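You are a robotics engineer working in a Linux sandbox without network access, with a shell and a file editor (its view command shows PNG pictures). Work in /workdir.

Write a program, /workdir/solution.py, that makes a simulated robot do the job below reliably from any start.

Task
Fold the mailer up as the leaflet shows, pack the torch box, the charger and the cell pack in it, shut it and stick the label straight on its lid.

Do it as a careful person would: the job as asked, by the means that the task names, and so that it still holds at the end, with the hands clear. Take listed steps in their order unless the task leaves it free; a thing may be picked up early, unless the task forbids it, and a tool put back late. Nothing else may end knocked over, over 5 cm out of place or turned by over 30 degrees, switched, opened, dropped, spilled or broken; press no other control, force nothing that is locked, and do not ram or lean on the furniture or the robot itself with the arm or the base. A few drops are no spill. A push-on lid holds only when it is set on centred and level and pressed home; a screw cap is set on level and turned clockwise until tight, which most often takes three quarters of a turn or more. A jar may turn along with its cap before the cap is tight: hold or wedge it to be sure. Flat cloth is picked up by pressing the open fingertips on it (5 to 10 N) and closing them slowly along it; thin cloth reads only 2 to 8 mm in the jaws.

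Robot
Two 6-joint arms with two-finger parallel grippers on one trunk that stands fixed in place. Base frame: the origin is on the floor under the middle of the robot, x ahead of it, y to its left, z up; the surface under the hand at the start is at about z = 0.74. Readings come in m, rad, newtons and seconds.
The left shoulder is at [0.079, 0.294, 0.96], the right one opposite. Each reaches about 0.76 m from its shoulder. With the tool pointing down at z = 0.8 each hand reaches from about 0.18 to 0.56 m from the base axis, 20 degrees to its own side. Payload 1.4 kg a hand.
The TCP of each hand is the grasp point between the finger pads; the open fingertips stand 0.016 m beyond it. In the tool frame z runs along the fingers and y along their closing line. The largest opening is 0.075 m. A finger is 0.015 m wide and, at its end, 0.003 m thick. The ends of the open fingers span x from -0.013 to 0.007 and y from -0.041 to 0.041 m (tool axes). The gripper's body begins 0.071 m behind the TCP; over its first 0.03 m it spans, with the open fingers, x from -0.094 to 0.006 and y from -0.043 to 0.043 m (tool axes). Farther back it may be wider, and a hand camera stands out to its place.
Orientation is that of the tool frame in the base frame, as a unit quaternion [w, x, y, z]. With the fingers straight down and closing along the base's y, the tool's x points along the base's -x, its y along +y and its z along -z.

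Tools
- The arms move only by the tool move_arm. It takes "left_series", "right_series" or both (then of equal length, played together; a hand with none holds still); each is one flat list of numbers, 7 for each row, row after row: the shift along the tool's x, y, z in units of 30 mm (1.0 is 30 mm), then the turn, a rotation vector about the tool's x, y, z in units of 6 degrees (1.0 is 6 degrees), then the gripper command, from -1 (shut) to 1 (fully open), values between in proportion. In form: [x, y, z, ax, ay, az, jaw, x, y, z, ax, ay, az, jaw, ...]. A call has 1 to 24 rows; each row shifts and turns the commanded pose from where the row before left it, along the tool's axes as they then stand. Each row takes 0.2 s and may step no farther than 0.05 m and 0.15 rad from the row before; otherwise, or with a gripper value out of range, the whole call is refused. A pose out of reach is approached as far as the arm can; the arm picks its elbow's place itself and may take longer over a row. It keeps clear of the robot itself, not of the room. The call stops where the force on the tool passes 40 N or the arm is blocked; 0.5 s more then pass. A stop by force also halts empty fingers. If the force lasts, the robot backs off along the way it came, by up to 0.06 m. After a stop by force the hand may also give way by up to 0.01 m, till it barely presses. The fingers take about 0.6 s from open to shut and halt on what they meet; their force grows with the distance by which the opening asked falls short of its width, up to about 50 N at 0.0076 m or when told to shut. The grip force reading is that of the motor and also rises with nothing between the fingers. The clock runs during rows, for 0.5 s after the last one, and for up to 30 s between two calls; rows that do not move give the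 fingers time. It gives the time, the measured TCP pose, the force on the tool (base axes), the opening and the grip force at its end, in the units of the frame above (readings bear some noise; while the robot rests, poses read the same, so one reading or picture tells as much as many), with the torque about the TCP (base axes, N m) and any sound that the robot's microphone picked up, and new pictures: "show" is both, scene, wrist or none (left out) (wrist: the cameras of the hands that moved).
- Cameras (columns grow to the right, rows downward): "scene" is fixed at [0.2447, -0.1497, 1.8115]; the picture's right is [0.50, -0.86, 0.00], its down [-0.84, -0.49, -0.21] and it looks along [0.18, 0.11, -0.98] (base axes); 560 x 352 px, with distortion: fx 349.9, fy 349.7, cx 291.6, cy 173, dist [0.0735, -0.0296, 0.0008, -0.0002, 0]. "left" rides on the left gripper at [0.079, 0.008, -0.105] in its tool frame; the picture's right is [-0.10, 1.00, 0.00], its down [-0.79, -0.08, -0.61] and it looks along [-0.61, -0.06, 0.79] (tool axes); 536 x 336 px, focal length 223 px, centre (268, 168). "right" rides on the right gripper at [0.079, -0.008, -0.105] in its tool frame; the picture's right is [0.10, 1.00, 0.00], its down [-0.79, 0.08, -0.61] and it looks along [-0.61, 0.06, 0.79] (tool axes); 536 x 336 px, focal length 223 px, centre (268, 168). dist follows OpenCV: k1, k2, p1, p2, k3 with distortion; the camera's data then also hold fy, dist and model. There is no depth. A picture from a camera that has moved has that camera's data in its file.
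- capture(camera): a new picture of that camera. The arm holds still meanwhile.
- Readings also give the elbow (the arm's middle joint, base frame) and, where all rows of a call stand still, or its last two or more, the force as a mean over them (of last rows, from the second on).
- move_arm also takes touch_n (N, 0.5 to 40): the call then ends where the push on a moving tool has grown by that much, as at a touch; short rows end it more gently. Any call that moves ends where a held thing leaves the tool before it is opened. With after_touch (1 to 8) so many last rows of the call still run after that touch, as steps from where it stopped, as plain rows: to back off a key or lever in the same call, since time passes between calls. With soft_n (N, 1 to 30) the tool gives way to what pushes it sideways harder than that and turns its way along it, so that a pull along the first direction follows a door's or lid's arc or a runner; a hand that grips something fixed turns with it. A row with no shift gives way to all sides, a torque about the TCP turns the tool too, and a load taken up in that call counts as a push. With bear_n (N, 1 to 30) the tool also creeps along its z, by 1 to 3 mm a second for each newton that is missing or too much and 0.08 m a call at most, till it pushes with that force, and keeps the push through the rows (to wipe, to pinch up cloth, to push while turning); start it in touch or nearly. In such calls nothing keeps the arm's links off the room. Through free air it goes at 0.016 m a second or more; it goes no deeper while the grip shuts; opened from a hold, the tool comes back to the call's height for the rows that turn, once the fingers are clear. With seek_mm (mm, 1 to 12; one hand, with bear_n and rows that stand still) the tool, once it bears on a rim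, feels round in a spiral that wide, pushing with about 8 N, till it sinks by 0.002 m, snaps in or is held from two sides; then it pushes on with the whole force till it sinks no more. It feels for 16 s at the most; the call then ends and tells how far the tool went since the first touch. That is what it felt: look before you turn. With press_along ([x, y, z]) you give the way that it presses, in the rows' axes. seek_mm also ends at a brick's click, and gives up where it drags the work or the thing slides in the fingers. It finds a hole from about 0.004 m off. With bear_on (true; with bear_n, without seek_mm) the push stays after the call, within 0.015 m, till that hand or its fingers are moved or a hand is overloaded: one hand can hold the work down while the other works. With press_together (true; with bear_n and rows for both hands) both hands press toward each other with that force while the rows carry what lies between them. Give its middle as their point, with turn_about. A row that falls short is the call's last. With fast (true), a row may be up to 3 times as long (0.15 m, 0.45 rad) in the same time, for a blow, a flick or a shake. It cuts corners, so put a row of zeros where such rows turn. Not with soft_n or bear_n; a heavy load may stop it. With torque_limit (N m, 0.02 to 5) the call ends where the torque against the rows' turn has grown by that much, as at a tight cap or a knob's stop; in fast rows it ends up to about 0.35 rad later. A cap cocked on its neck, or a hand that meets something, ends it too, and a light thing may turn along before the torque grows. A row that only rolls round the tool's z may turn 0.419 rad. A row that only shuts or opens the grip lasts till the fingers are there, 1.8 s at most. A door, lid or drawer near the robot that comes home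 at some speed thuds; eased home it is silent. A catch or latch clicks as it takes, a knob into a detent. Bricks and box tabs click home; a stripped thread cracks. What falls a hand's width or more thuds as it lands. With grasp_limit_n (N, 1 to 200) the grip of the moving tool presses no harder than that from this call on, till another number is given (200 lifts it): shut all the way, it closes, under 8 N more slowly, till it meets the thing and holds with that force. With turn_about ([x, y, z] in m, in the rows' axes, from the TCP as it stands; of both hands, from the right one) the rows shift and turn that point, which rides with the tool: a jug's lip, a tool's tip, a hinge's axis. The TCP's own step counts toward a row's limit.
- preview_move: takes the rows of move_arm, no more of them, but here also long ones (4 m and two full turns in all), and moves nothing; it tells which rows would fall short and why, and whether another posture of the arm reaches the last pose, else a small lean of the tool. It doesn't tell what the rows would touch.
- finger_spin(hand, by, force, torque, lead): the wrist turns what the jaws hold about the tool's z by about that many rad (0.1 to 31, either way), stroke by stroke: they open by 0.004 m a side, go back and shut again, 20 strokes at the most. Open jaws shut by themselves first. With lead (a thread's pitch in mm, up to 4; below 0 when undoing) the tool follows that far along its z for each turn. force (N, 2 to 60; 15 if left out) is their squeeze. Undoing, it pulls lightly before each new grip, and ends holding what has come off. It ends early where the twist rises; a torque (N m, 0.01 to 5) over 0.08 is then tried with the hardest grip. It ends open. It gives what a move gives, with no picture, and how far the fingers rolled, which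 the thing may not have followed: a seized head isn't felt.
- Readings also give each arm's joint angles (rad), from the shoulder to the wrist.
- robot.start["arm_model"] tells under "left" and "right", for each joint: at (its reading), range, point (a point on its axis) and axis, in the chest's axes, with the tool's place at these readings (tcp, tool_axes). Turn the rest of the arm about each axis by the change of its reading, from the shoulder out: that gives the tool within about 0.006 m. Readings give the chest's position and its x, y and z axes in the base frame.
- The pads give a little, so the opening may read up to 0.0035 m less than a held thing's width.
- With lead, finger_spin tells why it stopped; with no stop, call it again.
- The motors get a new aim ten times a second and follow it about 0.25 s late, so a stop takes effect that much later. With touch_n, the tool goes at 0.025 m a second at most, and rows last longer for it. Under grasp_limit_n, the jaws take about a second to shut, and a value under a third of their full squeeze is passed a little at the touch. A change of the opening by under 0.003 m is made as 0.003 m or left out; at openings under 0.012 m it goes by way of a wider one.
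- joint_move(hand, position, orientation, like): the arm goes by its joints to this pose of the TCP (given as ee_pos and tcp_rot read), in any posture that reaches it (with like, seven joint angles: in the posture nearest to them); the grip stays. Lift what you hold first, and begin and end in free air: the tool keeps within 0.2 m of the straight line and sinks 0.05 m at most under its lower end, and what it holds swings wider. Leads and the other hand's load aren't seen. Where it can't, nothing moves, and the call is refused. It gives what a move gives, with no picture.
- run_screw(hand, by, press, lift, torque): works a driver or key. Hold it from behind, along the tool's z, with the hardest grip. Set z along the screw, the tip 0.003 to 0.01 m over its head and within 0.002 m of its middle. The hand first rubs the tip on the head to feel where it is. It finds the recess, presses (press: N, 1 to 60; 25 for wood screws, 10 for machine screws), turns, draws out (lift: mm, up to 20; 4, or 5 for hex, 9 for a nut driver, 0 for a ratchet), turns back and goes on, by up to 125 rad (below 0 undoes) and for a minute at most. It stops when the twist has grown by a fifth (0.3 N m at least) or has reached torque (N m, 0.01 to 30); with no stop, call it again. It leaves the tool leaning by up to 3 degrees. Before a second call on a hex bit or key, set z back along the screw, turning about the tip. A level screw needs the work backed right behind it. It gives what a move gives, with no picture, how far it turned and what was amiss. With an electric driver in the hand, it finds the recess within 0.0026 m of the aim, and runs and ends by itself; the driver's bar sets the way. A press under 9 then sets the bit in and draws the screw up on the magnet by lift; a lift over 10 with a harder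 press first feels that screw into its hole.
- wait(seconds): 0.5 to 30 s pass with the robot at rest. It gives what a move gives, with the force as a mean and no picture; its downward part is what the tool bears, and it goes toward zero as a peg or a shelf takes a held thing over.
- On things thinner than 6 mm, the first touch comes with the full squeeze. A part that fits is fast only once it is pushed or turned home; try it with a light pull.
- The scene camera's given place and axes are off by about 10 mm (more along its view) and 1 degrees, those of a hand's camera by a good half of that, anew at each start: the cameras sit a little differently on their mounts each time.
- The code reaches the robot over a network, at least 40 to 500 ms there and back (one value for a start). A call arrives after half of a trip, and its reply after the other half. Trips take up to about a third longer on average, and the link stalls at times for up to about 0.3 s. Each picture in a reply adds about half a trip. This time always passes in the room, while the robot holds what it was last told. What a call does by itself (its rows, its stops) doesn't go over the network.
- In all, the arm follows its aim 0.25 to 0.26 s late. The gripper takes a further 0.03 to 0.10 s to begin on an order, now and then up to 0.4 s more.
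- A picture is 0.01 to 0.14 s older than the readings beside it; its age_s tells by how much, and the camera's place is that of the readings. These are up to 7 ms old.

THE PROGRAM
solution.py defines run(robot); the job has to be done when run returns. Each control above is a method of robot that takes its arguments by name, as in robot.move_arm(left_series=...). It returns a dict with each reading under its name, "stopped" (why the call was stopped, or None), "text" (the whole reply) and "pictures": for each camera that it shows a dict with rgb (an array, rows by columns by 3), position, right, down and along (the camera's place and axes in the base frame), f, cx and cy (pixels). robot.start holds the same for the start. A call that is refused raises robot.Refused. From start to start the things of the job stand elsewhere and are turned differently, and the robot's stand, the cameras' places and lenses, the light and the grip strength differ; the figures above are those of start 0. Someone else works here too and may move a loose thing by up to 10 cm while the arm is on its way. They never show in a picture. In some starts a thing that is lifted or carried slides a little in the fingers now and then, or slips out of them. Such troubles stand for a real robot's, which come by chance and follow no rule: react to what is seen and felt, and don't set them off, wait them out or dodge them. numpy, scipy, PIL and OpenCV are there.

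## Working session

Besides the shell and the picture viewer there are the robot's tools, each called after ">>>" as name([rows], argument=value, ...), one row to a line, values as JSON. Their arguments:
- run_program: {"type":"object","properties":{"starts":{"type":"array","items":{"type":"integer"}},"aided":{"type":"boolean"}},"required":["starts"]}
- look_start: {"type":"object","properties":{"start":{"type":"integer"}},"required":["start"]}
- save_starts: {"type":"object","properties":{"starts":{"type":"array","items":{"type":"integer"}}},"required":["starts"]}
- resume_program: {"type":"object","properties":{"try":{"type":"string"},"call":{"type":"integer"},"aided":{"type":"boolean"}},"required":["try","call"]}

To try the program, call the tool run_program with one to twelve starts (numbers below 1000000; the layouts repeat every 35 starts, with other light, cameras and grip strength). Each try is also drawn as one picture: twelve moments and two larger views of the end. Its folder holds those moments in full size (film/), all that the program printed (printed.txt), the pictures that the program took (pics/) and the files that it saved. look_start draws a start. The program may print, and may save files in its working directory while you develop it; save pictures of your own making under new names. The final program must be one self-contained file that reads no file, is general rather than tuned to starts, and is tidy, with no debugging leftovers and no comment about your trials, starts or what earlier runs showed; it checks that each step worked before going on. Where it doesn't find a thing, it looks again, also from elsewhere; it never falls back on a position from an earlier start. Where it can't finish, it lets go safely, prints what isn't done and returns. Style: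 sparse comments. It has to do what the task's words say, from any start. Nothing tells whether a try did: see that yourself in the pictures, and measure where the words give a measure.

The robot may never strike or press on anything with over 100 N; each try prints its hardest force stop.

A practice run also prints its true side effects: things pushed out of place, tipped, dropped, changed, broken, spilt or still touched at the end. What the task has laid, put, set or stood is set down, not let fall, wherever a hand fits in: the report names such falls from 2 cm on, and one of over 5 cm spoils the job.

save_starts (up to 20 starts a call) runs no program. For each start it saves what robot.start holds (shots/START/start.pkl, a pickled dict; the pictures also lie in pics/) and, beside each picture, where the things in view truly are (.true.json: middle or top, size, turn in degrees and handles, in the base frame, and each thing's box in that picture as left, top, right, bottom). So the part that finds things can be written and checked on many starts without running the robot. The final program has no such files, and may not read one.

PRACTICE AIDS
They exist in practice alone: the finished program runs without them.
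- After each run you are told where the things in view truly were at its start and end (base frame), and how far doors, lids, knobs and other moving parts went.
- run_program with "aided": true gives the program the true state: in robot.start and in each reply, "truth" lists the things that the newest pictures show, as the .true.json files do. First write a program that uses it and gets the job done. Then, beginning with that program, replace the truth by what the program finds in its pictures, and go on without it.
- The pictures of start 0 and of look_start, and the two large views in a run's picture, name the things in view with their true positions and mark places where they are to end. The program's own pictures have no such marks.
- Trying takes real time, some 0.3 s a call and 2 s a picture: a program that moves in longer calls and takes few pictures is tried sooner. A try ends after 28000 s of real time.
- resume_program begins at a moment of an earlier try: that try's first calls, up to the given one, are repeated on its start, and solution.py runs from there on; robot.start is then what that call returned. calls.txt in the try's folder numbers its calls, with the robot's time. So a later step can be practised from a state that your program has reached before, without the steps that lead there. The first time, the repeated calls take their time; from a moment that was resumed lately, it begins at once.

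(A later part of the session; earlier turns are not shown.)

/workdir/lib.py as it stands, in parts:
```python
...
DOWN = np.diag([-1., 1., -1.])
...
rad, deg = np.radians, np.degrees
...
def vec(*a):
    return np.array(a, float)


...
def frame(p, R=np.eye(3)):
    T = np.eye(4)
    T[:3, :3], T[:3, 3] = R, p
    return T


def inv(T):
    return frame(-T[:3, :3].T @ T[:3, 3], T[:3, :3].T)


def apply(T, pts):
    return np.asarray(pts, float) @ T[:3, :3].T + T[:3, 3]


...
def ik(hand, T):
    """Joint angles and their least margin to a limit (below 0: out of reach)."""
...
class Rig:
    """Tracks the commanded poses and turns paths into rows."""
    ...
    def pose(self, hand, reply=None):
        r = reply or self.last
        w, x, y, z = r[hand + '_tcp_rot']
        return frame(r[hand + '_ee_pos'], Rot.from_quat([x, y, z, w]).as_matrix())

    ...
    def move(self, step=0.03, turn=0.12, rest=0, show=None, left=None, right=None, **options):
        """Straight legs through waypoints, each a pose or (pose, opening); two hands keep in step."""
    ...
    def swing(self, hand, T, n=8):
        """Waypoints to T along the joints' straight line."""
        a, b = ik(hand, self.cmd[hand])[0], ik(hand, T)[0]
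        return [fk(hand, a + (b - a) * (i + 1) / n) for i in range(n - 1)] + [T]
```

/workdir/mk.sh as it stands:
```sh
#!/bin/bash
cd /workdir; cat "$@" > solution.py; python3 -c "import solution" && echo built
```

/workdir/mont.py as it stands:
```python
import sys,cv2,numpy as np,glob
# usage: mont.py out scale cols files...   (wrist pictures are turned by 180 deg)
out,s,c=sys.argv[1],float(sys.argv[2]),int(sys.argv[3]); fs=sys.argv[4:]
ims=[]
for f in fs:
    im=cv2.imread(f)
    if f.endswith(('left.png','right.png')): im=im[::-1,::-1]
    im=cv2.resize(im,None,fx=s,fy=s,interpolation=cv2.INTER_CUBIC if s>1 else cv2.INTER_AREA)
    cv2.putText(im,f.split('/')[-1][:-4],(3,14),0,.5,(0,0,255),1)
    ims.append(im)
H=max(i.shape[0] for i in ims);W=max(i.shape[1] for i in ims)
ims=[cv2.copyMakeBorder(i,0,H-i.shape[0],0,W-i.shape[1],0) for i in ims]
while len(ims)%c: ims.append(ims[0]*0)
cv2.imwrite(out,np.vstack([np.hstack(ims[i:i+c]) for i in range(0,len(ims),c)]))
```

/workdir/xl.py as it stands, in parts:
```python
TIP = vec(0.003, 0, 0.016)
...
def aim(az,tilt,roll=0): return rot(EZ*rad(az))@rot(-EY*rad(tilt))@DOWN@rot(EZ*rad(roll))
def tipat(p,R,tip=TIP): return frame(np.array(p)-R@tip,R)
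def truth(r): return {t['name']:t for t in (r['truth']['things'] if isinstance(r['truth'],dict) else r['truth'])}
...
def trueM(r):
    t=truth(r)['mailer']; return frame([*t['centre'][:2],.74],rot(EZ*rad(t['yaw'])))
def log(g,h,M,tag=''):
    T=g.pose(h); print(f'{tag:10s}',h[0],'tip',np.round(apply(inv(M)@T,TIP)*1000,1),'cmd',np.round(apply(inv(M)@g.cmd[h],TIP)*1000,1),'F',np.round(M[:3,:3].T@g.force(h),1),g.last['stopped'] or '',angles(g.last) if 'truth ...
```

>>> run_program(starts=[8], aided=true)

```text
start 8: the program ran to its end; ended at 31 s after 20 calls; force stops 0; side effects: sp mailer is still touched; picture: runs/005_start8/film.png
truly, at the start (base frame, m): mailer middle [0.306, 0.085, 0.741], turned -89.0 degrees; torch box middle [0.36, 0.394, 0.753], turned -136.0 degrees; mailer inside top [0.31, 0.085, 0.743], turned -89.0 degrees; charger middle [0.475, 0.293, 0.751], turned -142.0 degrees; cell pack middle [0.406, -0.118, 0.752], turned 115.0 degrees; label middle [0.318, -0.386, 0.815], turned -84.0 degrees; mailer right wall top middle [0.309, -0.079, 0.741], turned to 0.0 degrees (shut 90.0, open 0.0); mailer right outer wall middle [0.308, -0.045, 0.741], turned to 0.0 degrees (shut 90.0, open 0.0); mailer right inner wall middle [0.309, -0.114, 0.741], turned to 0.0 degrees (shut 90.0, open 0.0); mailer left back ear middle [0.395, 0.209, 0.741], turned to 0.0 degrees (shut 90.0, open 0.0); mailer left outer wall middle [0.303, 0.215, 0.741], turned to 0.0 degrees (shut 90.0, open 0.0); mailer left wall top middle [0.303, 0.25, 0.741], turned to 0.0 degrees (shut 90.0, open 0.0); mailer left inner wall middle [0.302, 0.284, 0.741], turned to 0.0 degrees (shut 90.0, open 0.0); mailer right back ear middle [0.4, -0.035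, 0.741], turned to 0.0 degrees (shut 90.0, open 0.0); mailer right front ear middle [0.216, -0.039, 0.741], turned to -0.0 degrees (shut 90.0, open 0.0); mailer left lid wing middle [0.489, 0.199, 0.741], turned to 0.0 degrees (shut 90.0, open 0.0)
truly, at the end (base frame, m): mailer middle [0.306, 0.085, 0.741], turned -89.0 degrees; torch box middle [0.36, 0.394, 0.753], turned -136.0 degrees; mailer inside top [0.31, 0.085, 0.743], turned -89.0 degrees; charger middle [0.475, 0.293, 0.751], turned -142.0 degrees; cell pack middle [0.406, -0.118, 0.752], turned 115.0 degrees; label middle [0.318, -0.386, 0.815], turned -84.0 degrees; mailer right outer wall middle [0.308, -0.045, 0.741], turned to 0.0 degrees (shut 90.0, open 0.0); mailer back wall middle [0.399, 0.087, 0.741], turned to 0.0 degrees (shut 90.0, open 0.0); mailer front wall middle [0.213, 0.084, 0.741], turned to -0.0 degrees (shut 90.0, open 0.0); mailer right back ear middle [0.4, -0.035, 0.741], turned to 0.0 degrees (shut 90.0, open 0.0); mailer right wall top middle [0.309, -0.079, 0.741], turned to -0.0 degrees (shut 90.0, open 0.0); mailer right front ear middle [0.216, -0.039, 0.741], turned to 0.0 degrees (shut 90.0, open 0.0); mailer left inner wall middle [0.302, 0.285, 0.741], turned to 0.0 degrees (shut 90.0, open 0.0); mailer right inner wall middle [0.309, -0.114, 0.741], turned to -0.0 degrees (shut 90.0, open 0.0); mailer left wall top middle [0.303, 0.25, 0.742], turned to -0.0 degrees (shut 90.0, open 0.0); mailer left outer wall middle [0.303, 0.215, 0.741], turned to 0.0 degrees (shut 90.0, open 0.0)
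truly, parts that move: mailer right wall top turns from 90 (shut) to 0 (open) degrees: 0 at the start, 0 to 0 on the way, -0 at the end; mailer right outer wall turns from 90 (shut) to 0 (open) degrees: 0 at the start, 0 to 0 on the way, 0 at the end; mailer right inner wall turns from 90 (shut) to 0 (open) degrees: 0 at the start, 0 to 0 on the way, -0 at the end; mailer left back ear turns from 90 (shut) to 0 (open) degrees: 0 at the start, 0 to 0 on the way, 0 at the end; mailer left outer wall turns from 90 (shut) to 0 (open) degrees: 0 at the start, 0 to 0 on the way, 0 at the end; mailer left wall top turns from 90 (shut) to 0 (open) degrees: 0 at the start, 0 to 0 on the way, -0 at the end; mailer left inner wall turns from 90 (shut) to 0 (open) degrees: 0 at the start, 0 to 0 on the way, 0 at the end; mailer right back ear turns from 90 (shut) to 0 (open) degrees: 0 at the start, 0 to 0 on the way, 0 at the end
 cmd [ 30.  -0. -12.] F [2.2 0.2 9.6]   | [0.306, 0.085, 0.741] y-89.0 t0
           l tip [-245.1    0.8    0.1] cmd [-245.    0.   -4.] F [-0.4 -0.6  4.3]   | [0.306, 0.085, 0.741] y-89.0 t0
           l tip [-243.5    1.1    0.1] cmd [-235.    0.   -3.] F [-5.1 -0.7  7.5]   | [0.306, 0.085, 0.741] y-89.0 t0
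           l tip [-243.     1.1    0.1] cmd [-230.    0.   -3.] F [-5.2 -0.8  5.1]   | [0.306, 0.085, 0.741] y-89.0 t0
           l tip [-240.9    1.9    0.1] cmd [-225.    0.   -3.] F [-6.1 -1.2  6.9]   | [0.306, 0.085, 0.741] y-89.0 t0
           l tip [-229.8    4.5    0.4] cmd [-220.   -0.   -3.] F [-1.9 -0.5  6.2]   | [0.306, 0.085, 0.741] y-89.0 t0
           l tip [-229.     4.8    0.5] cmd [-215.    0.   -3.] F [-5.7 -1.   8.7]   | [0.306, 0.085, 0.741] y-89.0 t0
           l tip [-218.7    2.9    3.7] cmd [-214.7    0.     5.2] F [-0.3  1.2 -0.5]   | [0.306, 0.085, 0.741] y-89.0 t0
           l tip [-216.8   -1.2   10.4] cmd [-213.9    0.    13.3] F [-0.1 -0.1 -0.5]   | [0.306, 0.085, 0.741] y-89.0 t0
           l tip [-212.3   -1.1   24.3] cmd [-211.     0.    27.3] F [-0.  -0.6 -0.3]   | [0.306, 0.085, 0.741] y-89.0 t0
           l tip [-200.3   -0.7   52.7] cmd [-199.3    0.    55.5] F [ 0.2  0.6 -0.6]   | [0.306, 0.085, 0.741] y-89.0 t0
           l tip [-182.4    0.3   76.4] cmd [-180.7   -0.    79.7] F [-0.1 -0.4 -0.2]   | [0.306, 0.085, 0.741] y-89.0 t0
           l tip [-157.5   -0.1   96.1] cmd [-156.5   -0.    98.3] F [-0.1  0.3 -1.1]   | [0.306, 0.085, 0.741] y-89.0 t0
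           l tip [-258.4   -0.6  119.3] cmd [-260.   -0.  120.] F [-0.3 -1.1  0.3]   | [0.306, 0.085, 0.741] y-89.0 t0
time: 30.8
left_ee_pos: [0.3008, 0.3488, 0.8747]
left_tcp_rot: [0.185, 0.677, 0.689, -0.181]
left_ft_force: [-1.1, 0.3, 0.3]
left_mean force: [-0.93, -1.04, -0.51]
left_torque: [0.0, -0.05, 0.02]
left_width: 0.0
left_finger_force: 43.5
left_joint angles: [-0.374, 0.093, 0.0, 2.166, 1.079, 1.082, -1.974]
left_elbow: [0.1011, 0.316, 1.223]
right_ee_pos: [0.3073, 0.0547, 0.7644]
right_tcp_rot: [0.115, -0.499, 0.856, 0.066]
right_ft_force: [-1.0, -2.2, 9.1]
right_mean force: [-1.09, -2.37, 10.09]
right_torque: [-0.08, 0.07, 0.02]
right_width: 0.0
right_finger_force: 42.8
right_joint angles: [0.962, 0.768, 0.0, 1.641, 0.468, 1.548, -0.091]
right_elbow: [0.176, -0.1332, 1.1498]
left joints allow a turn about the tool's z of: [0.0, -4.189]
chest position: [-0.0001, -0.0, 0.9599]
chest axes: [[1.0, 0.0, 0.0001], [0.0, 1.0, 0.0001], [-0.0001, -0.0001, 1.0]]
```

```bash
cd /workdir; head -17 runs/005_start8/printed.txt | cut -c1-120; ls runs/005_start8/pics/*.png; F=($(ls runs/005_start8/pics/*.png | tail -n +4)); python3 mont.py v/a.png 1.3 2 ${F[@]:0:1} ${F[@]:3:3}
```

```text
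           r tip [30.6  1.4 33.5] cmd [30. -0. 30.] F [ 1.4 -1.   0.6]   | [0.306, 0.085, 0.741] y-89.0 t0
           l tip [-245.1   -0.8   30.1] cmd [-245.    0.   30.] F [-0.5  0.5 -0.9]   | [0.306, 0.085, 0.741] y-89.0 t0
           r tip [30.7  1.3 15.3] cmd [30. -0. 12.] F [-0.5 -0.1  0.3]   | [0.306, 0.085, 0.741] y-89.0 t0
           l tip [-244.4   -0.5   13.1] cmd [-245.    0.   12.] F [-0.  -0.4 -0.2]   | [0.306, 0.085, 0.741] y-89.0 t0
           r tip [30.   1.5 12.2] cmd [30. -0.  8.] F [ 1.2 -0.7  1. ]   | [0.306, 0.085, 0.741] y-89.0 t0
           l tip [-245.    -0.2    8.9] cmd [-245.    0.    8.] F [0.3 0.2 0.3]   | [0.306, 0.085, 0.741] y-89.0 t0
           r tip [29.7  1.8  9.1] cmd [30. -0.  4.] F [ 0.8 -1.   1.1]   | [0.306, 0.085, 0.741] y-89.0 t0
           l tip [-244.6    1.1    5.3] cmd [-245.    0.    4.] F [-0.3 -0.1  0.3]   | [0.306, 0.085, 0.741] y-89.0 t0
           r tip [29.8  1.9  8.9] cmd [30. -0. -0.] F [ 1.4 -0.8  3.1]   | [0.306, 0.085, 0.741] y-89.0 t0
           l tip [-244.6   -0.2    0.8] cmd [-245.    0.   -0.] F [0.2 0.8 1.2]   | [0.306, 0.085, 0.741] y-89.0 t0
           r tip [29.5  1.6  8.6] cmd [30. -0. -4.] F [0.9 0.2 5.1]   | [0.306, 0.085, 0.741] y-89.0 t0
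           l tip [-245.1    0.8    0.2] cmd [-245.    0.   -4.] F [ 0.3 -0.5  5.3]   | [0.306, 0.085, 0.741] y-89.0 t0
           r tip [29.4  1.6  8.4] cmd [30. -0. -8.] F [ 1.2 -0.6  7.8]   | [0.306, 0.085, 0.741] y-89.0 t0
           l tip [-245.1    0.8    0.1] cmd [-245.    0.   -4.] F [0.6 0.3 4.5]   | [0.306, 0.085, 0.741] y-89.0 t0
           r tip [29.3  1.4  8.2] cmd [ 30.  -0. -12.] F [2.2 0.2 9.6]   | [0.306, 0.085, 0.741] y-89.0 t0
           l tip [-245.1    0.8    0.1] cmd [-245.    0.   -4.] F [-0.4 -0.6  4.3]   | [0.306, 0.085, 0.741] y-89.0 t0
           l tip [-243.5    1.1    0.1] cmd [-235.    0.   -3.] F [-5.1 -0.7  7.5]   | [0.306, 0.085, 0.741] y-89.0 t0
runs/005_start8/pics/000_left.png
runs/005_start8/pics/000_right.png
runs/005_start8/pics/000_scene.png
runs/005_start8/pics/001_scene.png
runs/005_start8/pics/018_scene.png
runs/005_start8/pics/020_scene.png
runs/005_start8/pics/023_left.png
runs/005_start8/pics/023_scene.png
```

View /workdir/v/a.png

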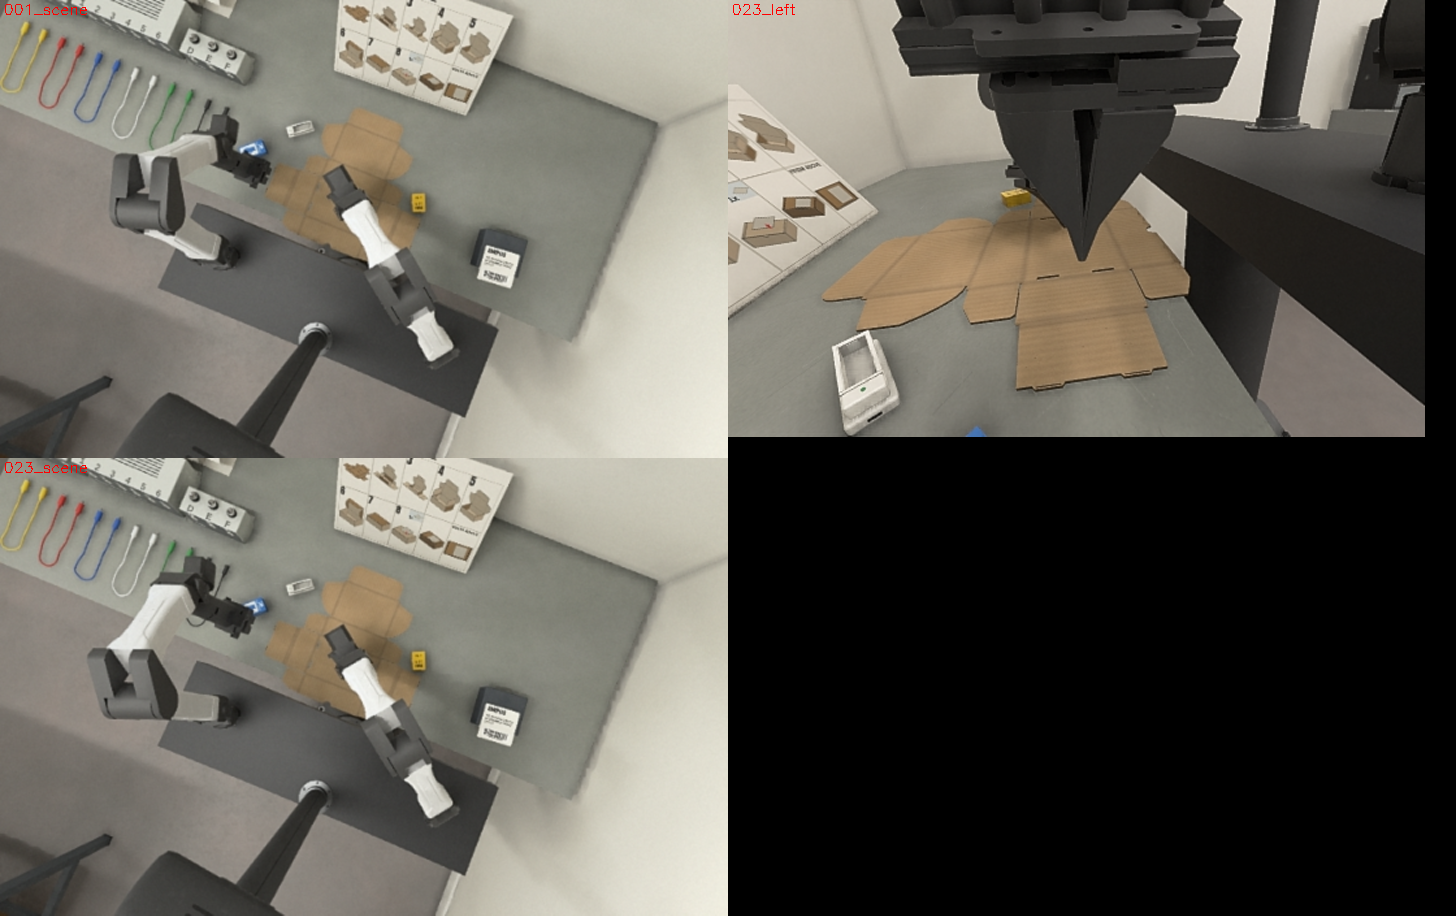

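```bash
cd /workdir
cat > e2.py <<'E'


def run(robot):
    g=Rig(robot); M=trueM(robot.start); yaw=truth(robot.start)['mailer']['yaw']+90
    P=lambda u,v,z: apply(M,vec(u,v,z)/1000)
    global TIP
    Rr=aim(yaw+60,15)
    g.move(left=frame([.3,.4,.95],DOWN),right=[(T,0) for T in g.swing('right',tipat(P(30,0,30),Rr))],show='scene')
    g.move(right=tipat(P(30,0,-14),Rr),rest=2)
    for tilt,jaw,push in ((45,0,15),(45,.04,15),(60,.04,15),(30,.04,15),(45,.04,30)):
        Rl=aim(yaw-90,tilt,-90)
        s=np.sign(-Rl[2,1]); TIP=vec(.003,s*(jaw/2+.002),.016)
        print('---',tilt,jaw,push,ik('left',tipat(P(-245,0,0),Rl,TIP)))
        at=lambda u,z: tipat(P(u,0,z),Rl,TIP)
        g.move(left=[(T,jaw) for T in g.swing('left',at(-245,30))])
        g.move(left=at(-245,6),rest=1); log(g,'left',M)
        g.move(left=at(-245,-15),touch_n=2,step=.003); log(g,'left',M)
        z0=apply(inv(M)@g.pose('left'),TIP)[2]*1000
        g.move(left=at(-229+push,z0-1),rest=1,step=.005); log(g,'left',M)
        for z in (3,6,10,20):
            g.move(left=at(-229+push,z0+z),rest=1,step=.002); log(g,'left',M)
        if truth(g.last)['mailer left inner wall']['centre'][2]>.745:
            g.move(left=at(-229+push,z0+21),show='both')
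            break
        g.move(left=at(-250,40))
    for a in (20,40,60,90):
        g.move(left=[at(-98-105*np.cos(rad(b)),105*np.sin(rad(b))) for b in (a-10,a)],rest=2,step=.01); log(g,'left',M)
        g.move(left=[at(-98-105*np.cos(rad(b)),105*np.sin(rad(b))) for b in (a-10,a-20,max(10,a-40),10)],rest=2,step=.01); log(g,'left',M,'back')
    g.move(left=at(-260,120),rest=2,show='both'); log(g,'left',M)
E
./mk.sh lib.py xl.py e2.py
```

```text
built
```

>>> run_program(starts=[9], aided=true)

```text
start 9: the program ran to its end; ended at 98 s after 56 calls; force stops 0; side effects: sp mailer is still touched; picture: runs/006_start9/film.png
truly, at the start (base frame, m): mailer middle [0.335, 0.061, 0.741], turned -92.0 degrees; torch box middle [0.37, 0.479, 0.753], turned -96.0 degrees; mailer inside top [0.339, 0.061, 0.743], turned -92.0 degrees; charger middle [0.268, 0.321, 0.751], turned -28.0 degrees; cell pack middle [0.323, -0.251, 0.752], turned -175.0 degrees; label middle [0.483, -0.166, 0.815], turned -111.0 degrees; mailer right front ear middle [0.24, -0.059, 0.741], turned to -0.0 degrees (shut 90.0, open 0.0); mailer right outer wall middle [0.331, -0.069, 0.741], turned to 0.0 degrees (shut 90.0, open 0.0); mailer right wall top middle [0.33, -0.104, 0.741], turned to 0.0 degrees (shut 90.0, open 0.0); mailer right inner wall middle [0.329, -0.138, 0.741], turned to 0.0 degrees (shut 90.0, open 0.0); mailer front wall middle [0.242, 0.063, 0.741], turned to 0.0 degrees (shut 90.0, open 0.0); mailer right back ear middle [0.423, -0.064, 0.741], turned to 0.0 degrees (shut 90.0, open 0.0); mailer left wall top middle [0.339, 0.225, 0.741], turned to 0.0 degrees (shut 90.0, open 0.0); mailer left inner wall middle [0.34, 0.26,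 0.741], turned to 0.0 degrees (shut 90.0, open 0.0); mailer left outer wall middle [0.338, 0.191, 0.741], turned to 0.0 degrees (shut 90.0, open 0.0); mailer back wall middle [0.428, 0.058, 0.741], turned to -0.0 degrees (shut 90.0, open 0.0)
truly, at the end (base frame, m): mailer middle [0.335, 0.06, 0.742], turned -91.0 degrees; torch box middle [0.37, 0.479, 0.753], turned -96.0 degrees; mailer inside top [0.339, 0.06, 0.743], turned -91.0 degrees; charger middle [0.268, 0.321, 0.751], turned -28.0 degrees; cell pack middle [0.323, -0.251, 0.752], turned -175.0 degrees; label middle [0.483, -0.166, 0.815], turned -111.0 degrees; mailer right outer wall middle [0.332, -0.07, 0.742], turned to 0.0 degrees (shut 90.0, open 0.0); mailer back wall middle [0.428, 0.057, 0.742], turned to -0.0 degrees (shut 90.0, open 0.0); mailer front wall middle [0.242, 0.062, 0.741], turned to 0.0 degrees (shut 90.0, open 0.0); mailer right back ear middle [0.423, -0.065, 0.742], turned to 0.0 degrees (shut 90.0, open 0.0); mailer right front ear middle [0.24, -0.06, 0.742], turned to 0.0 degrees (shut 90.0, open 0.0); mailer right wall top middle [0.331, -0.105, 0.742], turned to -0.0 degrees (shut 90.0, open 0.0); mailer left inner wall middle [0.34, 0.259, 0.742], turned to 0.0 degrees (shut 90.0, open 0.0); mailer left outer wall middle [0.338, 0.19, 0.742], turned to 0.0 degrees (shut 90.0, open 0.0); mailer right inner wall middle [0.33, -0.139, 0.742], turned to -0.0 degrees (shut 90.0, open 0.0); mailer left wall top middle [0.339, 0.224, 0.742], turned to -0.0 degrees (shut 90.0, open 0.0)
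truly, parts that move: mailer right front ear turns from 90 (shut) to 0 (open) degrees: -0 at the start, -0 to -0 on the way, 0 at the end; mailer right outer wall turns from 90 (shut) to 0 (open) degrees: 0 at the start, 0 to 0 on the way, 0 at the end; mailer right wall top turns from 90 (shut) to 0 (open) degrees: 0 at the start, 0 to 0 on the way, -0 at the end; mailer right inner wall turns from 90 (shut) to 0 (open) degrees: 0 at the start, 0 to 0 on the way, -0 at the end; mailer front wall turns from 90 (shut) to 0 (open) degrees: 0 at the start, 0 to 0 on the way, 0 at the end; mailer right back ear turns from 90 (shut) to 0 (open) degrees: 0 at the start, 0 to 0 on the way, 0 at the end; mailer left wall top turns from 90 (shut) to 0 (open) degrees: 0 at the start, 0 to 0 on the way, -0 at the end; mailer left inner wall turns from 90 (shut) to 0 (open) degrees: 0 at the start, 0 to 0 on the way, 0 at the end
0.    13.6] F [-0.2 -0.4 -0.5]   | [0.335, 0.06, 0.742] y-91.0 t0
           l tip [-212.8   -2.1   16.8] cmd [-214.     0.    17.6] F [-0.5 -0.2  0.2]   | [0.335, 0.06, 0.742] y-91.0 t0
           l tip [-212.7   -2.5   25.9] cmd [-214.     0.    27.6] F [-0.5  0.2 -0.4]   | [0.335, 0.06, 0.742] y-91.0 t0
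--- 45 0.04 30 (array([ 0.3378,  0.8112,  1.8395,  0.84  , -0.7189,  0.5051]), np.float64(0.6949677488064319))
           l tip [-242.7   -0.8    8.5] cmd [-245.    0.    6.] F [-0.6  0.3  1. ]   | [0.335, 0.06, 0.742] y-91.0 t0
           l tip [-242.3   -1.5    7.3] cmd [-242.3   -1.5    7.3] F [ 0.9  0.5 -0.6] stopped in row 2 (left hand): the force on the tool changed by as much as was asked; the commanded pose now lies on the row's line, as far along as the tool got  | [0.335, 0.06, 0.742] y-91.0 t0
           l tip [-202.1   -0.8    5.9] cmd [-199.     0.     6.3] F [-0.3  0.5 -0.8]   | [0.335, 0.06, 0.742] y-91.0 t0
           l tip [-202.1   -0.7    8.7] cmd [-199.     0.    10.3] F [-0.2  0.5 -0.3]   | [0.335, 0.06, 0.742] y-91.0 t0
           l tip [-201.8   -0.3   11.4] cmd [-199.     0.    13.3] F [-1.4  0.5 -0.4]   | [0.335, 0.06, 0.742] y-91.0 t0
           l tip [-201.6   -1.1   15.5] cmd [-199.     0.    17.3] F [ 0.9  0.1 -0.8]   | [0.335, 0.06, 0.742] y-91.0 t0
           l tip [-201.7   -2.    25.7] cmd [-199.     0.    27.3] F [ 0.8  1.  -1.2]   | [0.335, 0.06, 0.742] y-91.0 t0
           l tip [-200.3    1.2   35.2] cmd [-196.7   -0.    35.9] F [-1.2  0.4 -1. ]   | [0.335, 0.06, 0.742] y-91.0 t0
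back       l tip [-203.7    0.4   17.5] cmd [-201.4    0.    18.2] F [0.4 0.9 0. ]   | [0.335, 0.06, 0.742] y-91.0 t0
           l tip [-183.3    2.7   67.5] cmd [-178.4   -0.    67.5] F [-0.8  0.7  0.6]   | [0.335, 0.06, 0.742] y-91.0 t0
back       l tip [-201.3   -1.    22.5] cmd [-201.4    0.    18.2] F [ 0.1 -0.2  0.3]   | [0.335, 0.06, 0.742] y-91.0 t0
           l tip [-153.4    0.2   90.6] cmd [-150.5   -0.    90.9] F [-1.1  1.6 -0.4]   | [0.335, 0.06, 0.742] y-91.0 t0
back       l tip [-199.7   -1.3   22.2] cmd [-201.4    0.    18.2] F [ 0.9 -0.7  0.7]   | [0.335, 0.06, 0.742] y-91.0 t0
           l tip [-101.5    0.4  105.8] cmd [-98.   0. 105.] F [-1.   1.8 -0.6]   | [0.335, 0.06, 0.742] y-91.0 t0
back       l tip [-200.2   -1.6   22.4] cmd [-201.4    0.    18.2] F [ 0.5 -0.7  0.5]   | [0.335, 0.06, 0.742] y-91.0 t0
           l tip [-260.     0.7  118.9] cmd [-260.   -0.  120.] F [-0.   0.1  0.3]   | [0.335, 0.06, 0.742] y-91.0 t0
```

```bash
cd /workdir; head -26 runs/006_start9/printed.txt | cut -c1-100
```

```text
--- 45 0 15 (array([ 0.3744,  0.8723,  1.7959,  0.8522, -0.7059,  0.5503]), np.float64(0.68284464168
           l tip [-243.8   -0.3    6.8] cmd [-245.   -0.    6.] F [-0.6 -0.2  0.3]   | [0.335, 0.061
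           l tip [-243.7   -0.1    6. ] cmd [-243.7   -0.1    6. ] F [ 0.3 -0.9  0.4] stopped in row
           l tip [-216.1   -2.6    3.5] cmd [-214.    0.    5.] F [-0.6  0.3 -0.9]   | [0.335, 0.061
           l tip [-216.2   -1.4    6.8] cmd [-214.    0.    9.] F [-0.4  1.4 -0.5]   | [0.335, 0.061
           l tip [-216.5   -0.8    9.4] cmd [-214.    0.   12.] F [-0.8 -0.3 -1. ]   | [0.335, 0.061
           l tip [-216.3   -1.2   13.3] cmd [-214.    0.   16.] F [-0.8  0.4 -1.1]   | [0.335, 0.061
           l tip [-216.6   -0.8   24.2] cmd [-214.    0.   26.] F [-0.7 -0.2 -1.3]   | [0.335, 0.061
--- 45 0.04 15 (array([ 0.3378,  0.8112,  1.8395,  0.84  , -0.7189,  0.5051]), np.float64(0.69496774
           l tip [-248.2    1.4    8.8] cmd [-245.    0.    6.] F [-0.2 -0.6  0.5]   | [0.335, 0.061
           l tip [-247.7   -0.5    3.3] cmd [-247.7   -0.5    3.3] F [ 3.1 -1.7  0. ] stopped in row
           l tip [-214.5   -0.8    2.6] cmd [-214.    -0.     2.3] F [ 2.3 -3.1  0.9]   | [0.335, 0.
           l tip [-213.    -1.2    5. ] cmd [-214.    -0.     6.3] F [-0.6  1.   0.3]   | [0.335, 0.
           l tip [-213.4   -0.3    8.3] cmd [-214.    -0.     9.3] F [-0.2  0.7 -1.5]   | [0.335, 0.
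           l tip [-213.1   -0.3   11.8] cmd [-214.    -0.    13.3] F [-1.2  1.   0.2]   | [0.335, 0.
           l tip [-212.6   -1.2   21.8] cmd [-214.    -0.    23.3] F [-0.2  0.7 -1.1]   | [0.335, 0.
--- 60 0.04 15 (array([ 0.4227,  1.0232,  1.6317,  1.1399, -0.8897,  0.7779]), np.float64(0.39505890
           l tip [-242.6   -1.3    7.4] cmd [-245.   -0.    6.] F [ 2.1 -2.   0.9]   | [0.335, 0.06,
           l tip [-242.6   -0.8    6.6] cmd [-242.6   -0.8    6.6] F [ 0.1 -0.2 -0.3] stopped in row
           l tip [-215.9    0.1    5. ] cmd [-214.     0.     5.6] F [-0.9  0.9 -0.8]   | [0.335, 0.
           l tip [-216.2    0.4    7.9] cmd [-214.     0.     9.6] F [-1.3  0.3 -0.8]   | [0.335, 0.
           l tip [-216.2    0.8   10.8] cmd [-214.     0.    12.6] F [-1.7 -0.5  0.6]   | [0.335, 0.
           l tip [-217.3    0.8   15.9] cmd [-214.     0.    16.6] F [-1.6  2.9 -2.5]   | [0.335, 0.
           l tip [-215.7    0.3   24.8] cmd [-214.     0.    26.6] F [-1.5  0.4 -1.3]   | [0.335, 0.
--- 30 0.04 15 (array([ 0.2251,  0.6621,  1.9789,  0.6479, -0.5043,  0.298 ]), np.float64(0.88705568
           l tip [-245.9    2.8   10.2] cmd [-245.    0.    6.] F [-0.9  0.7  0. ]   | [0.335, 0.06,
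```

```bash
cd /workdir
sed -i "s/g.move(left=at(-245,-15),touch_n=2,step=.003); log(g,'left',M)/g.move(left=at(-245,-10),rest=1,step=.005); log(g,'left',M)/; s/at(-229+push,z0-1)/at(-229+push,z0-3)/; s/for z in (3,6,10,20)/for z in (2,6,12,20)/" e2.py
sed -i "s/g.last\['stopped'\] or ''/(g.last['stopped'] or '')[:60]/" xl.py; ./mk.sh lib.py xl.py e2.py
```

```text
built
```

>>> run_program(starts=[9], aided=true)

```text
start 9: the program ran to its end; ended at 74 s after 38 calls; force stops 0; side effects: sp mailer is still touched; picture: runs/007_start9/film.png
truly, at the start (base frame, m): mailer middle [0.335, 0.061, 0.741], turned -92.0 degrees; torch box middle [0.37, 0.479, 0.753], turned -96.0 degrees; mailer inside top [0.339, 0.061, 0.743], turned -92.0 degrees; charger middle [0.268, 0.321, 0.751], turned -28.0 degrees; cell pack middle [0.323, -0.251, 0.752], turned -175.0 degrees; label middle [0.483, -0.166, 0.815], turned -111.0 degrees; mailer right front ear middle [0.24, -0.059, 0.741], turned to -0.0 degrees (shut 90.0, open 0.0); mailer right outer wall middle [0.331, -0.069, 0.741], turned to 0.0 degrees (shut 90.0, open 0.0); mailer right wall top middle [0.33, -0.104, 0.741], turned to 0.0 degrees (shut 90.0, open 0.0); mailer right inner wall middle [0.329, -0.138, 0.741], turned to 0.0 degrees (shut 90.0, open 0.0); mailer front wall middle [0.242, 0.063, 0.741], turned to 0.0 degrees (shut 90.0, open 0.0); mailer right back ear middle [0.423, -0.064, 0.741], turned to 0.0 degrees (shut 90.0, open 0.0); mailer left wall top middle [0.339, 0.225, 0.741], turned to 0.0 degrees (shut 90.0, open 0.0); mailer left inner wall middle [0.34, 0.26, 0.741], turned to 0.0 degrees (shut 90.0, open 0.0); mailer left outer wall middle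 [0.338, 0.191, 0.741], turned to 0.0 degrees (shut 90.0, open 0.0); mailer back wall middle [0.428, 0.058, 0.741], turned to -0.0 degrees (shut 90.0, open 0.0)
truly, at the end (base frame, m): mailer middle [0.337, 0.049, 0.741], turned -91.0 degrees; torch box middle [0.37, 0.479, 0.753], turned -96.0 degrees; mailer inside top [0.341, 0.049, 0.743], turned -91.0 degrees; charger middle [0.268, 0.321, 0.751], turned -28.0 degrees; cell pack middle [0.323, -0.251, 0.752], turned -175.0 degrees; label middle [0.483, -0.166, 0.815], turned -111.0 degrees; mailer back wall middle [0.43, 0.047, 0.741], turned to -0.0 degrees (shut 90.0, open 0.0); mailer front wall middle [0.244, 0.052, 0.742], turned to 0.0 degrees (shut 90.0, open 0.0); mailer right outer wall middle [0.334, -0.081, 0.742], turned to 0.0 degrees (shut 90.0, open 0.0); mailer right back ear middle [0.425, -0.075, 0.742], turned to 0.0 degrees (shut 90.0, open 0.0); mailer right front ear middle [0.242, -0.071, 0.742], turned to 0.0 degrees (shut 90.0, open 0.0); mailer right wall top middle [0.333, -0.115, 0.742], turned to 0.0 degrees (shut 90.0, open 0.0); mailer left outer wall middle [0.34, 0.179, 0.742], turned to 0.0 degrees (shut 90.0, open 0.0); mailer left inner wall middle [0.341, 0.248, 0.745], turned to -1.3 degrees (shut 90.0, open 0.0); mailer left back ear middle [0.431, 0.17, 0.742], turned to 0.0 degrees (shut 90.0, open 0.0); mailer left front ear middle [0.248, 0.174, 0.742], turned to 0.0 degrees (shut 90.0, open 0.0)
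truly, parts that move: mailer right front ear turns from 90 (shut) to 0 (open) degrees: -0 at the start, -0 to -0 on the way, 0 at the end; mailer right outer wall turns from 90 (shut) to 0 (open) degrees: 0 at the start, 0 to 0 on the way, 0 at the end; mailer right wall top turns from 90 (shut) to 0 (open) degrees: 0 at the start, 0 to 0 on the way, 0 at the end; mailer right inner wall turns from 90 (shut) to 0 (open) degrees: 0 at the start, 0 to 0 on the way, -0 at the end; mailer front wall turns from 90 (shut) to 0 (open) degrees: 0 at the start, 0 to 0 on the way, 0 at the end; mailer right back ear turns from 90 (shut) to 0 (open) degrees: 0 at the start, 0 to 0 on the way, 0 at the end; mailer left wall top turns from 90 (shut) to 0 (open) degrees: 0 at the start, 0 to 8.8 on the way, 6 at the end; mailer left inner wall turns from 90 (shut) to 0 (open) degrees: 0 at the start, -1.3 to 8.6 on the way, -1.3 at the end
   l tip [-226.7    6.    -0.5] cmd [-214.    -0.     4.4] F [-4.7  1.   0.8]   | [0.335, 0.059, 0.741] y-91.0 t0
           l tip [-216.8   -0.2    7. ] cmd [-214.    -0.    10.4] F [-0.5  0.5 -0.8]   | [0.335, 0.059, 0.741] y-91.0 t0
           l tip [-215.9   -1.5   15.2] cmd [-214.    -0.    18.4] F [-0.2 -0.3 -0.9]   | [0.335, 0.059, 0.741] y-91.0 t0
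--- 60 0.04 15 (array([ 0.4227,  1.0232,  1.6317,  1.1399, -0.8897,  0.7779]), np.float64(0.39505890081085204))
           l tip [-244.2   -2.3    6.5] cmd [-245.   -0.    6.] F [ 0.6 -0.6  0.2]   | [0.335, 0.059, 0.741] y-91.0 t0
           l tip [-245.5   -1.    -1. ] cmd [-245.   -0.  -10.] F [ 3.  -2.6  5. ]   | [0.335, 0.059, 0.741] y-91.0 t0
           l tip [-226.     2.9   -0.6] cmd [-214.    0.   -4.] F [-7.3  0.   2.6]   | [0.335, 0.059, 0.741] y-91.0 t0
           l tip [-226.     2.9   -0.4] cmd [-214.    0.    1.] F [-6.4  0.5  0.7]   | [0.335, 0.059, 0.741] y-91.0 t0
           l tip [-225.7    3.     0.4] cmd [-214.    0.    5.] F [-5.2  0.5 -0.9]   | [0.335, 0.059, 0.741] y-91.0 t0
           l tip [-225.3    3.     4.3] cmd [-214.    0.   11.] F [-5.6  1.2 -1.1]  Lo=1 | [0.335, 0.059, 0.741] y-91.0 t0
           l tip [-224.6    2.8   13.2] cmd [-214.    0.   19.] F [-4.7  0.2  0.8]  Li=2 Lt=3 Lo=3 | [0.335, 0.059, 0.741] y-91.0 t0
           l tip [-212.7    5.3   26.9] cmd [-196.7   -0.    35.9] F [-5.3  0.9 -0.1]  Li=9 Lt=9 Lo=3 | [0.337, 0.051, 0.741] y-92.0 t0
back       l tip [-215.2    4.4    9.5] cmd [-201.4    0.    18.2] F [-3.7  2.2 -0.3]  Li=2 Lt=2 Lo=2 | [0.337, 0.049, 0.741] y-91.0 t0
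           l tip [-184.6    3.8   64.4] cmd [-178.4   -0.    67.5] F [-1.9  0.4  0. ]  Li=-1 Lt=6 | [0.337, 0.049, 0.741] y-91.0 t0
back       l tip [-199.9   -1.    21.9] cmd [-201.4    0.    18.2] F [ 1.  -0.5  0.5]  Li=-1 Lt=6 | [0.337, 0.049, 0.741] y-91.0 t0
           l tip [-151.5   -1.1   89.8] cmd [-150.5   -0.    90.9] F [-0.2  0.3 -0.6]  Li=-1 Lt=6 | [0.337, 0.049, 0.741] y-91.0 t0
back       l tip [-199.3   -1.    21.9] cmd [-201.4    0.    18.2] F [ 0.2 -0.7  0.2]  Li=-1 Lt=6 | [0.337, 0.049, 0.741] y-91.0 t0
           l tip [-100.3    0.1  104.8] cmd [-98.   0. 105.] F [-0.8  0.8 -0.7]  Li=-1 Lt=6 | [0.337, 0.049, 0.741] y-91.0 t0
back       l tip [-200.7    0.6   21. ] cmd [-201.4    0.    18.2] F [ 1.7 -0.7 -0.1]  Li=-1 Lt=6 | [0.337, 0.049, 0.741] y-91.0 t0
           l tip [-258.8   -0.5  120.2] cmd [-260.    0.  120.] F [0.2 0.6 0.2]  Li=-1 | [0.337, 0.049, 0.741] y-91.0 t0
```

```bash
cd /workdir
cat > e2.py <<'E'


def run(robot):
    g=Rig(robot); M=trueM(robot.start); yaw=truth(robot.start)['mailer']['yaw']+90
    P=lambda u,v,z: apply(M,vec(u,v,z)/1000)
    global TIP
    Rr=aim(yaw+60,15)
    g.move(left=frame([.3,.45,.95],DOWN),right=frame([.3,-.4,.95],DOWN),show='scene')
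    g.move(right=[(T,0) for T in g.swing('right',tipat(P(60,0,30),Rr))])
    g.move(right=tipat(P(60,0,-25),Rr),rest=2)
    tilt,jaw,push=62,.04,15
    Rl=aim(yaw-90,tilt,-90)
    s=np.sign(-Rl[2,1]); TIP=vec(.003,s*(jaw/2+.002),.016)
    at=lambda u,z,v=0: tipat(P(u,v,z),Rl,TIP)
    g.move(left=[(T,jaw) for T in g.swing('left',at(-245,30))])
    g.move(left=at(-245,-10),rest=1,step=.005); log(g,'left',M)
    z0=apply(inv(M)@g.pose('left'),TIP)[2]*1000
    g.move(left=at(-229+push,z0-3),rest=1,step=.005); log(g,'left',M)
    for u,z in ((0,12),(0,20),(2,28),(6,36)):
        g.move(left=at(-229+push+u,z0+z),rest=1,step=.002); log(g,'left',M)
    g.move(left=at(-250,z0+30),rest=1,step=.01); log(g,'left',M,'off')
    g.move(left=[at(-250,z0-2),at(-200,z0-2)],rest=1,step=.01,show='wrist'); log(g,'left',M,'under')
    g.move(left=(at(-180,z0+10),.075),rest=1,step=.01); log(g,'left',M,'under')
    TIP=vec(.003,s*(.075/2+.002),.016)
    arc=lambda b: at(-98-50*np.cos(rad(b)),50*np.sin(rad(b))) 
    g.move(left=at(-170,z0+10),rest=1,step=.01,show='wrist'); log(g,'left',M,'under')
    for a in (20,40,60):
        g.move(left=[arc(b) for b in (a-10,a)],rest=2,step=.01); log(g,'left',M)
        g.move(left=[arc(b) for b in (a-10,a-20,max(10,a-40),10)],rest=2,step=.01); log(g,'left',M,'back')
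    g.move(left=at(-260,20),rest=2,show='both'); log(g,'left',M)
    TIP=vec(.003,0,.016)
    g.move(left=(at(-200,15),0),rest=2)
    for a in (70,90,110):
        g.move(left=[arc(b) for b in (a-30,a-20,a-10,a)],rest=2,step=.01); log(g,'left',M)
        g.move(left=[at(-180,40)],rest=2,step=.01); log(g,'left',M,'back')
    g.last=robot.wait(seconds=10); log(g,'left',M,'wait')
    g.move(left=at(-260,60),rest=2,show='both'); log(g,'left',M)
E
./mk.sh lib.py xl.py e2.py
```

```text
built
```

>>> run_program(starts=[16], aided=true)

```text
start 16: the program ran to its end; ended at 81 s after 30 calls; force stops 0; side effects: sp mailer is still touched; sp mailer left inner is still touched; picture: runs/008_start16/film.png
truly, at the start (base frame, m): mailer middle [0.432, -0.056, 0.741], turned -93.0 degrees; torch box middle [0.324, 0.273, 0.753], turned -104.0 degrees; mailer inside top [0.436, -0.057, 0.743], turned -93.0 degrees; charger middle [0.564, 0.192, 0.751], turned -156.0 degrees; cell pack middle [0.305, -0.296, 0.752], turned 119.0 degrees; label middle [0.512, -0.317, 0.815], turned -92.0 degrees; mailer right front ear middle [0.333, -0.173, 0.741], turned to -0.0 degrees (shut 90.0, open 0.0); mailer right wall top middle [0.422, -0.221, 0.741], turned to 0.0 degrees (shut 90.0, open 0.0); mailer right outer wall middle [0.424, -0.186, 0.741], turned to 0.0 degrees (shut 90.0, open 0.0); mailer right inner wall middle [0.42, -0.255, 0.741], turned to 0.0 degrees (shut 90.0, open 0.0); mailer left front ear middle [0.348, 0.071, 0.741], turned to -0.0 degrees (shut 90.0, open 0.0); mailer front wall middle [0.339, -0.051, 0.741], turned to 0.0 degrees (shut 90.0, open 0.0); mailer left wall top middle [0.442, 0.108, 0.741], turned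 to 0.0 degrees (shut 90.0, open 0.0); mailer left outer wall middle [0.44, 0.074, 0.741], turned to 0.0 degrees (shut 90.0, open 0.0); mailer right back ear middle [0.516, -0.184, 0.741], turned to 0.0 degrees (shut 90.0, open 0.0); mailer left inner wall middle [0.444, 0.143, 0.741], turned to 0.0 degrees (shut 90.0, open 0.0)
truly, at the end (base frame, m): mailer middle [0.435, -0.018, 0.749], turned -93.0 degrees; torch box middle [0.324, 0.273, 0.753], turned -104.0 degrees; mailer inside top [0.439, -0.018, 0.75], turned -93.0 degrees; charger middle [0.573, 0.17, 0.751], turned -148.0 degrees; cell pack middle [0.305, -0.296, 0.752], turned 119.0 degrees; label middle [0.523, -0.347, 0.815], turned -82.0 degrees; mailer left inner wall middle [0.444, 0.174, 0.792], turned to 2.0 degrees (shut 90.0, open 0.0); mailer left wall top middle [0.443, 0.143, 0.777], turned to 6.5 degrees (shut 90.0, open 0.0); mailer right outer wall middle [0.429, -0.148, 0.742], turned to 4.4 degrees (shut 90.0, open 0.0); mailer right back ear middle [0.521, -0.144, 0.742], turned to 4.0 degrees (shut 90.0, open 0.0); mailer back wall middle [0.528, -0.022, 0.749], turned to 0.4 degrees (shut 90.0, open 0.0); mailer left outer wall middle [0.441, 0.11, 0.766], turned to 13.4 degrees (shut 90.0, open 0.0); mailer right wall top middle [0.428, -0.182, 0.742], turned to -0.1 degrees (shut 90.0, open 0.0); mailer right front ear middle [0.338, -0.136, 0.742], turned to 4.1 degrees (shut 90.0, open 0.0); mailer front wall middle [0.343, -0.014, 0.749], turned to 0.0 degrees (shut 90.0, open 0.0); mailer right inner wall middle [0.426, -0.217, 0.742], turned to 0.1 degrees (shut 90.0, open 0.0)
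truly, parts that move: mailer right front ear turns from 90 (shut) to 0 (open) degrees: -0 at the start, -0 to 4.1 on the way, 4.1 at the end; mailer right wall top turns from 90 (shut) to 0 (open) degrees: 0 at the start, -0.1 to 0 on the way, -0.1 at the end; mailer right outer wall turns from 90 (shut) to 0 (open) degrees: 0 at the start, 0 to 4.4 on the way, 4.4 at the end; mailer right inner wall turns from 90 (shut) to 0 (open) degrees: 0 at the start, 0 to 0.1 on the way, 0.1 at the end; mailer left front ear turns from 90 (shut) to 0 (open) degrees: -0 at the start, -0 to -0 on the way, 0 at the end; mailer front wall turns from 90 (shut) to 0 (open) degrees: 0 at the start, 0 to 0 on the way, 0 at the end; mailer left wall top turns from 90 (shut) to 0 (open) degrees: 0 at the start, -4.1 to 22.9 on the way, 6.5 at the end; mailer left outer wall turns from 90 (shut) to 0 (open) degrees: 0 at the start, 0 to 36.2 on the way, 13.4 at the end
[0.432, -0.056, 0.741] y-93.0 t0
under      l tip [-203.3    3.2   -1.2] cmd [-200.     0.    -3.7] F [-2.2  2.1  2.2]  Li=2 Lt=2 Lo=4 | [0.432, -0.056, 0.741] y-93.0 t0
under      l tip [-182.6    4.1   14.5] cmd [-180.     0.     8.3] F [-3.6  2.9 -0.4]  Li=2 Lt=3 Lo=6 | [0.432, -0.056, 0.741] y-93.0 t0
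under      l tip [-171.7   -1.9    3.3] cmd [-170.     0.     8.3] F [-0.3  0.8 -1.2]  Li=4 Lt=5 Lo=9 | [0.432, -0.056, 0.741] y-93.0 t0
           l tip [-149.2   -1.7    9.1] cmd [-145.     0.    17.1] F [-1.3  1.4 -1.7]  Li=4 Lt=5 Lo=16 | [0.432, -0.056, 0.742] y-93.0 t0
back       l tip [-150.3   -1.3    3.7] cmd [-147.2    0.     8.7] F [-0.6 -0.7  0. ]  Li=6 Lt=6 Lo=12 | [0.432, -0.056, 0.741] y-93.0 t0
           l tip [-143.4   -1.    21.5] cmd [-136.3   -0.    32.1] F [-2.  -0.8 -2.3]  Li=1 Lt=2 Lo=27 | [0.432, -0.056, 0.742] y-93.0 t0
back       l tip [-149.5   -0.6    8.2] cmd [-147.2    0.     8.7] F [-0.5 -0.5  0.9]  Li=3 Lt=3 Lo=17 | [0.432, -0.056, 0.741] y-93.0 t0
           l tip [-137.6   -0.3   29.2] cmd [-123.     0.    43.3] F [-4.6  1.8 -1.4]  Li=-4 Lt=-4 Lo=36 | [0.432, -0.056, 0.741] y-93.0 t0
back       l tip [-148.8   -0.6    9.7] cmd [-147.2    0.     8.7] F [-0.8 -1.2  0.9]  Li=2 Lt=2 Lo=21 | [0.432, -0.056, 0.741] y-93.0 t0
           l tip [-259.6    0.4   22.6] cmd [-260.    0.   20.] F [ 0.2 -0.7  1.2]  Li=1 Lt=1 Lo=15 | [0.432, -0.056, 0.741] y-93.0 t0
           l tip [-160.     8.6   28.4] cmd [-115.1   -0.    47. ] F [-19.8  -2.8   4.5]  Li=16 Lt=19 | [0.444, -0.094, 0.741] y-91.0 t0
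back       l tip [-173.2    7.3   40.6] cmd [-180.   -0.   40.] F [4.  0.9 0. ]  Li=5 Lt=7 Lo=16 | [0.443, -0.089, 0.741] y-92.0 t0
           l tip [-157.5    6.    29.7] cmd [-98.   0.  50.] F [-26.5  -5.9   7.4]  Li=15 Lt=21 | [0.443, -0.095, 0.742] y-91.0 t0
back       l tip [-172.7    7.9   39.9] cmd [-180.   -0.   40.] F [ 4.4  1.1 -1.5]  Li=4 Lt=8 Lo=15 | [0.443, -0.089, 0.741] y-92.0 t0
           l tip [-126.2   11.2   30.3] cmd [-80.9   0.   47. ] F [-17.8  -4.7   4.7]  Li=13 Lt=23 | [0.445, -0.127, 0.742] y-91.0 t0
back       l tip [-170.1    4.    39.5] cmd [-180.   -0.   40.] F [ 5.9  0.4 -1.1]  Li=4 Lt=8 Lo=15 | [0.437, -0.092, 0.741] y-92.0 t0
wait       l tip [-170.3    3.7   39.4] cmd [-180.   -0.   40.] F [ 6.4 -0.8 -0.9]  Li=4 Lt=8 Lo=15 | [0.437, -0.092, 0.741] y-92.0 t0
           l tip [-244.5   -0.8   56.7] cmd [-260.    0.   60.] F [ 5.9 -1.4 -1.4]  Li=2 Lt=6 Lo=13 Ro=4 eRF=4 eRB=4 | [0.435, -0.018, 0.749] y-93.0 t4
```

```bash
cd /workdir
python3 - <<'E'
s=open('/workdir/e2.py').read()
i=s.index("    arc=lambda b")
s=s[:i]+'''    arc=lambda b,r=50: at(-98-r*np.cos(rad(b)),r*np.sin(rad(b))) 
    g.move(left=[arc(b) for b in (10,20,30,40)],rest=2,step=.01); log(g,'left',M)
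    g.move(left=[arc(20),at(-270,20)],rest=2); log(g,'left',M,'free')
    g.move(left=(at(-270,20),0),rest=2)
    TIP=vec(.003,0,.016)
    g.move(left=at(-240,12),rest=0)
    for a in (50,70,90,110,130):
        g.move(left=[at(-170,15)]+[arc(b) for b in range(20,a+1,10)],rest=2,step=.01); log(g,'left',M)
        g.move(left=[arc(b) for b in range(a,20,-20)]+[at(-230,15)],rest=2,step=.01,show='scene'); log(g,'left',M,'back')
    g.last=robot.wait(seconds=20); log(g,'left',M,'wait')
    g.move(left=at(-260,60),rest=2,show='both'); log(g,'left',M)
'''
open('/workdir/e2.py','w').write(s)
E
./mk.sh lib.py xl.py e2.py
```

```text
built
```

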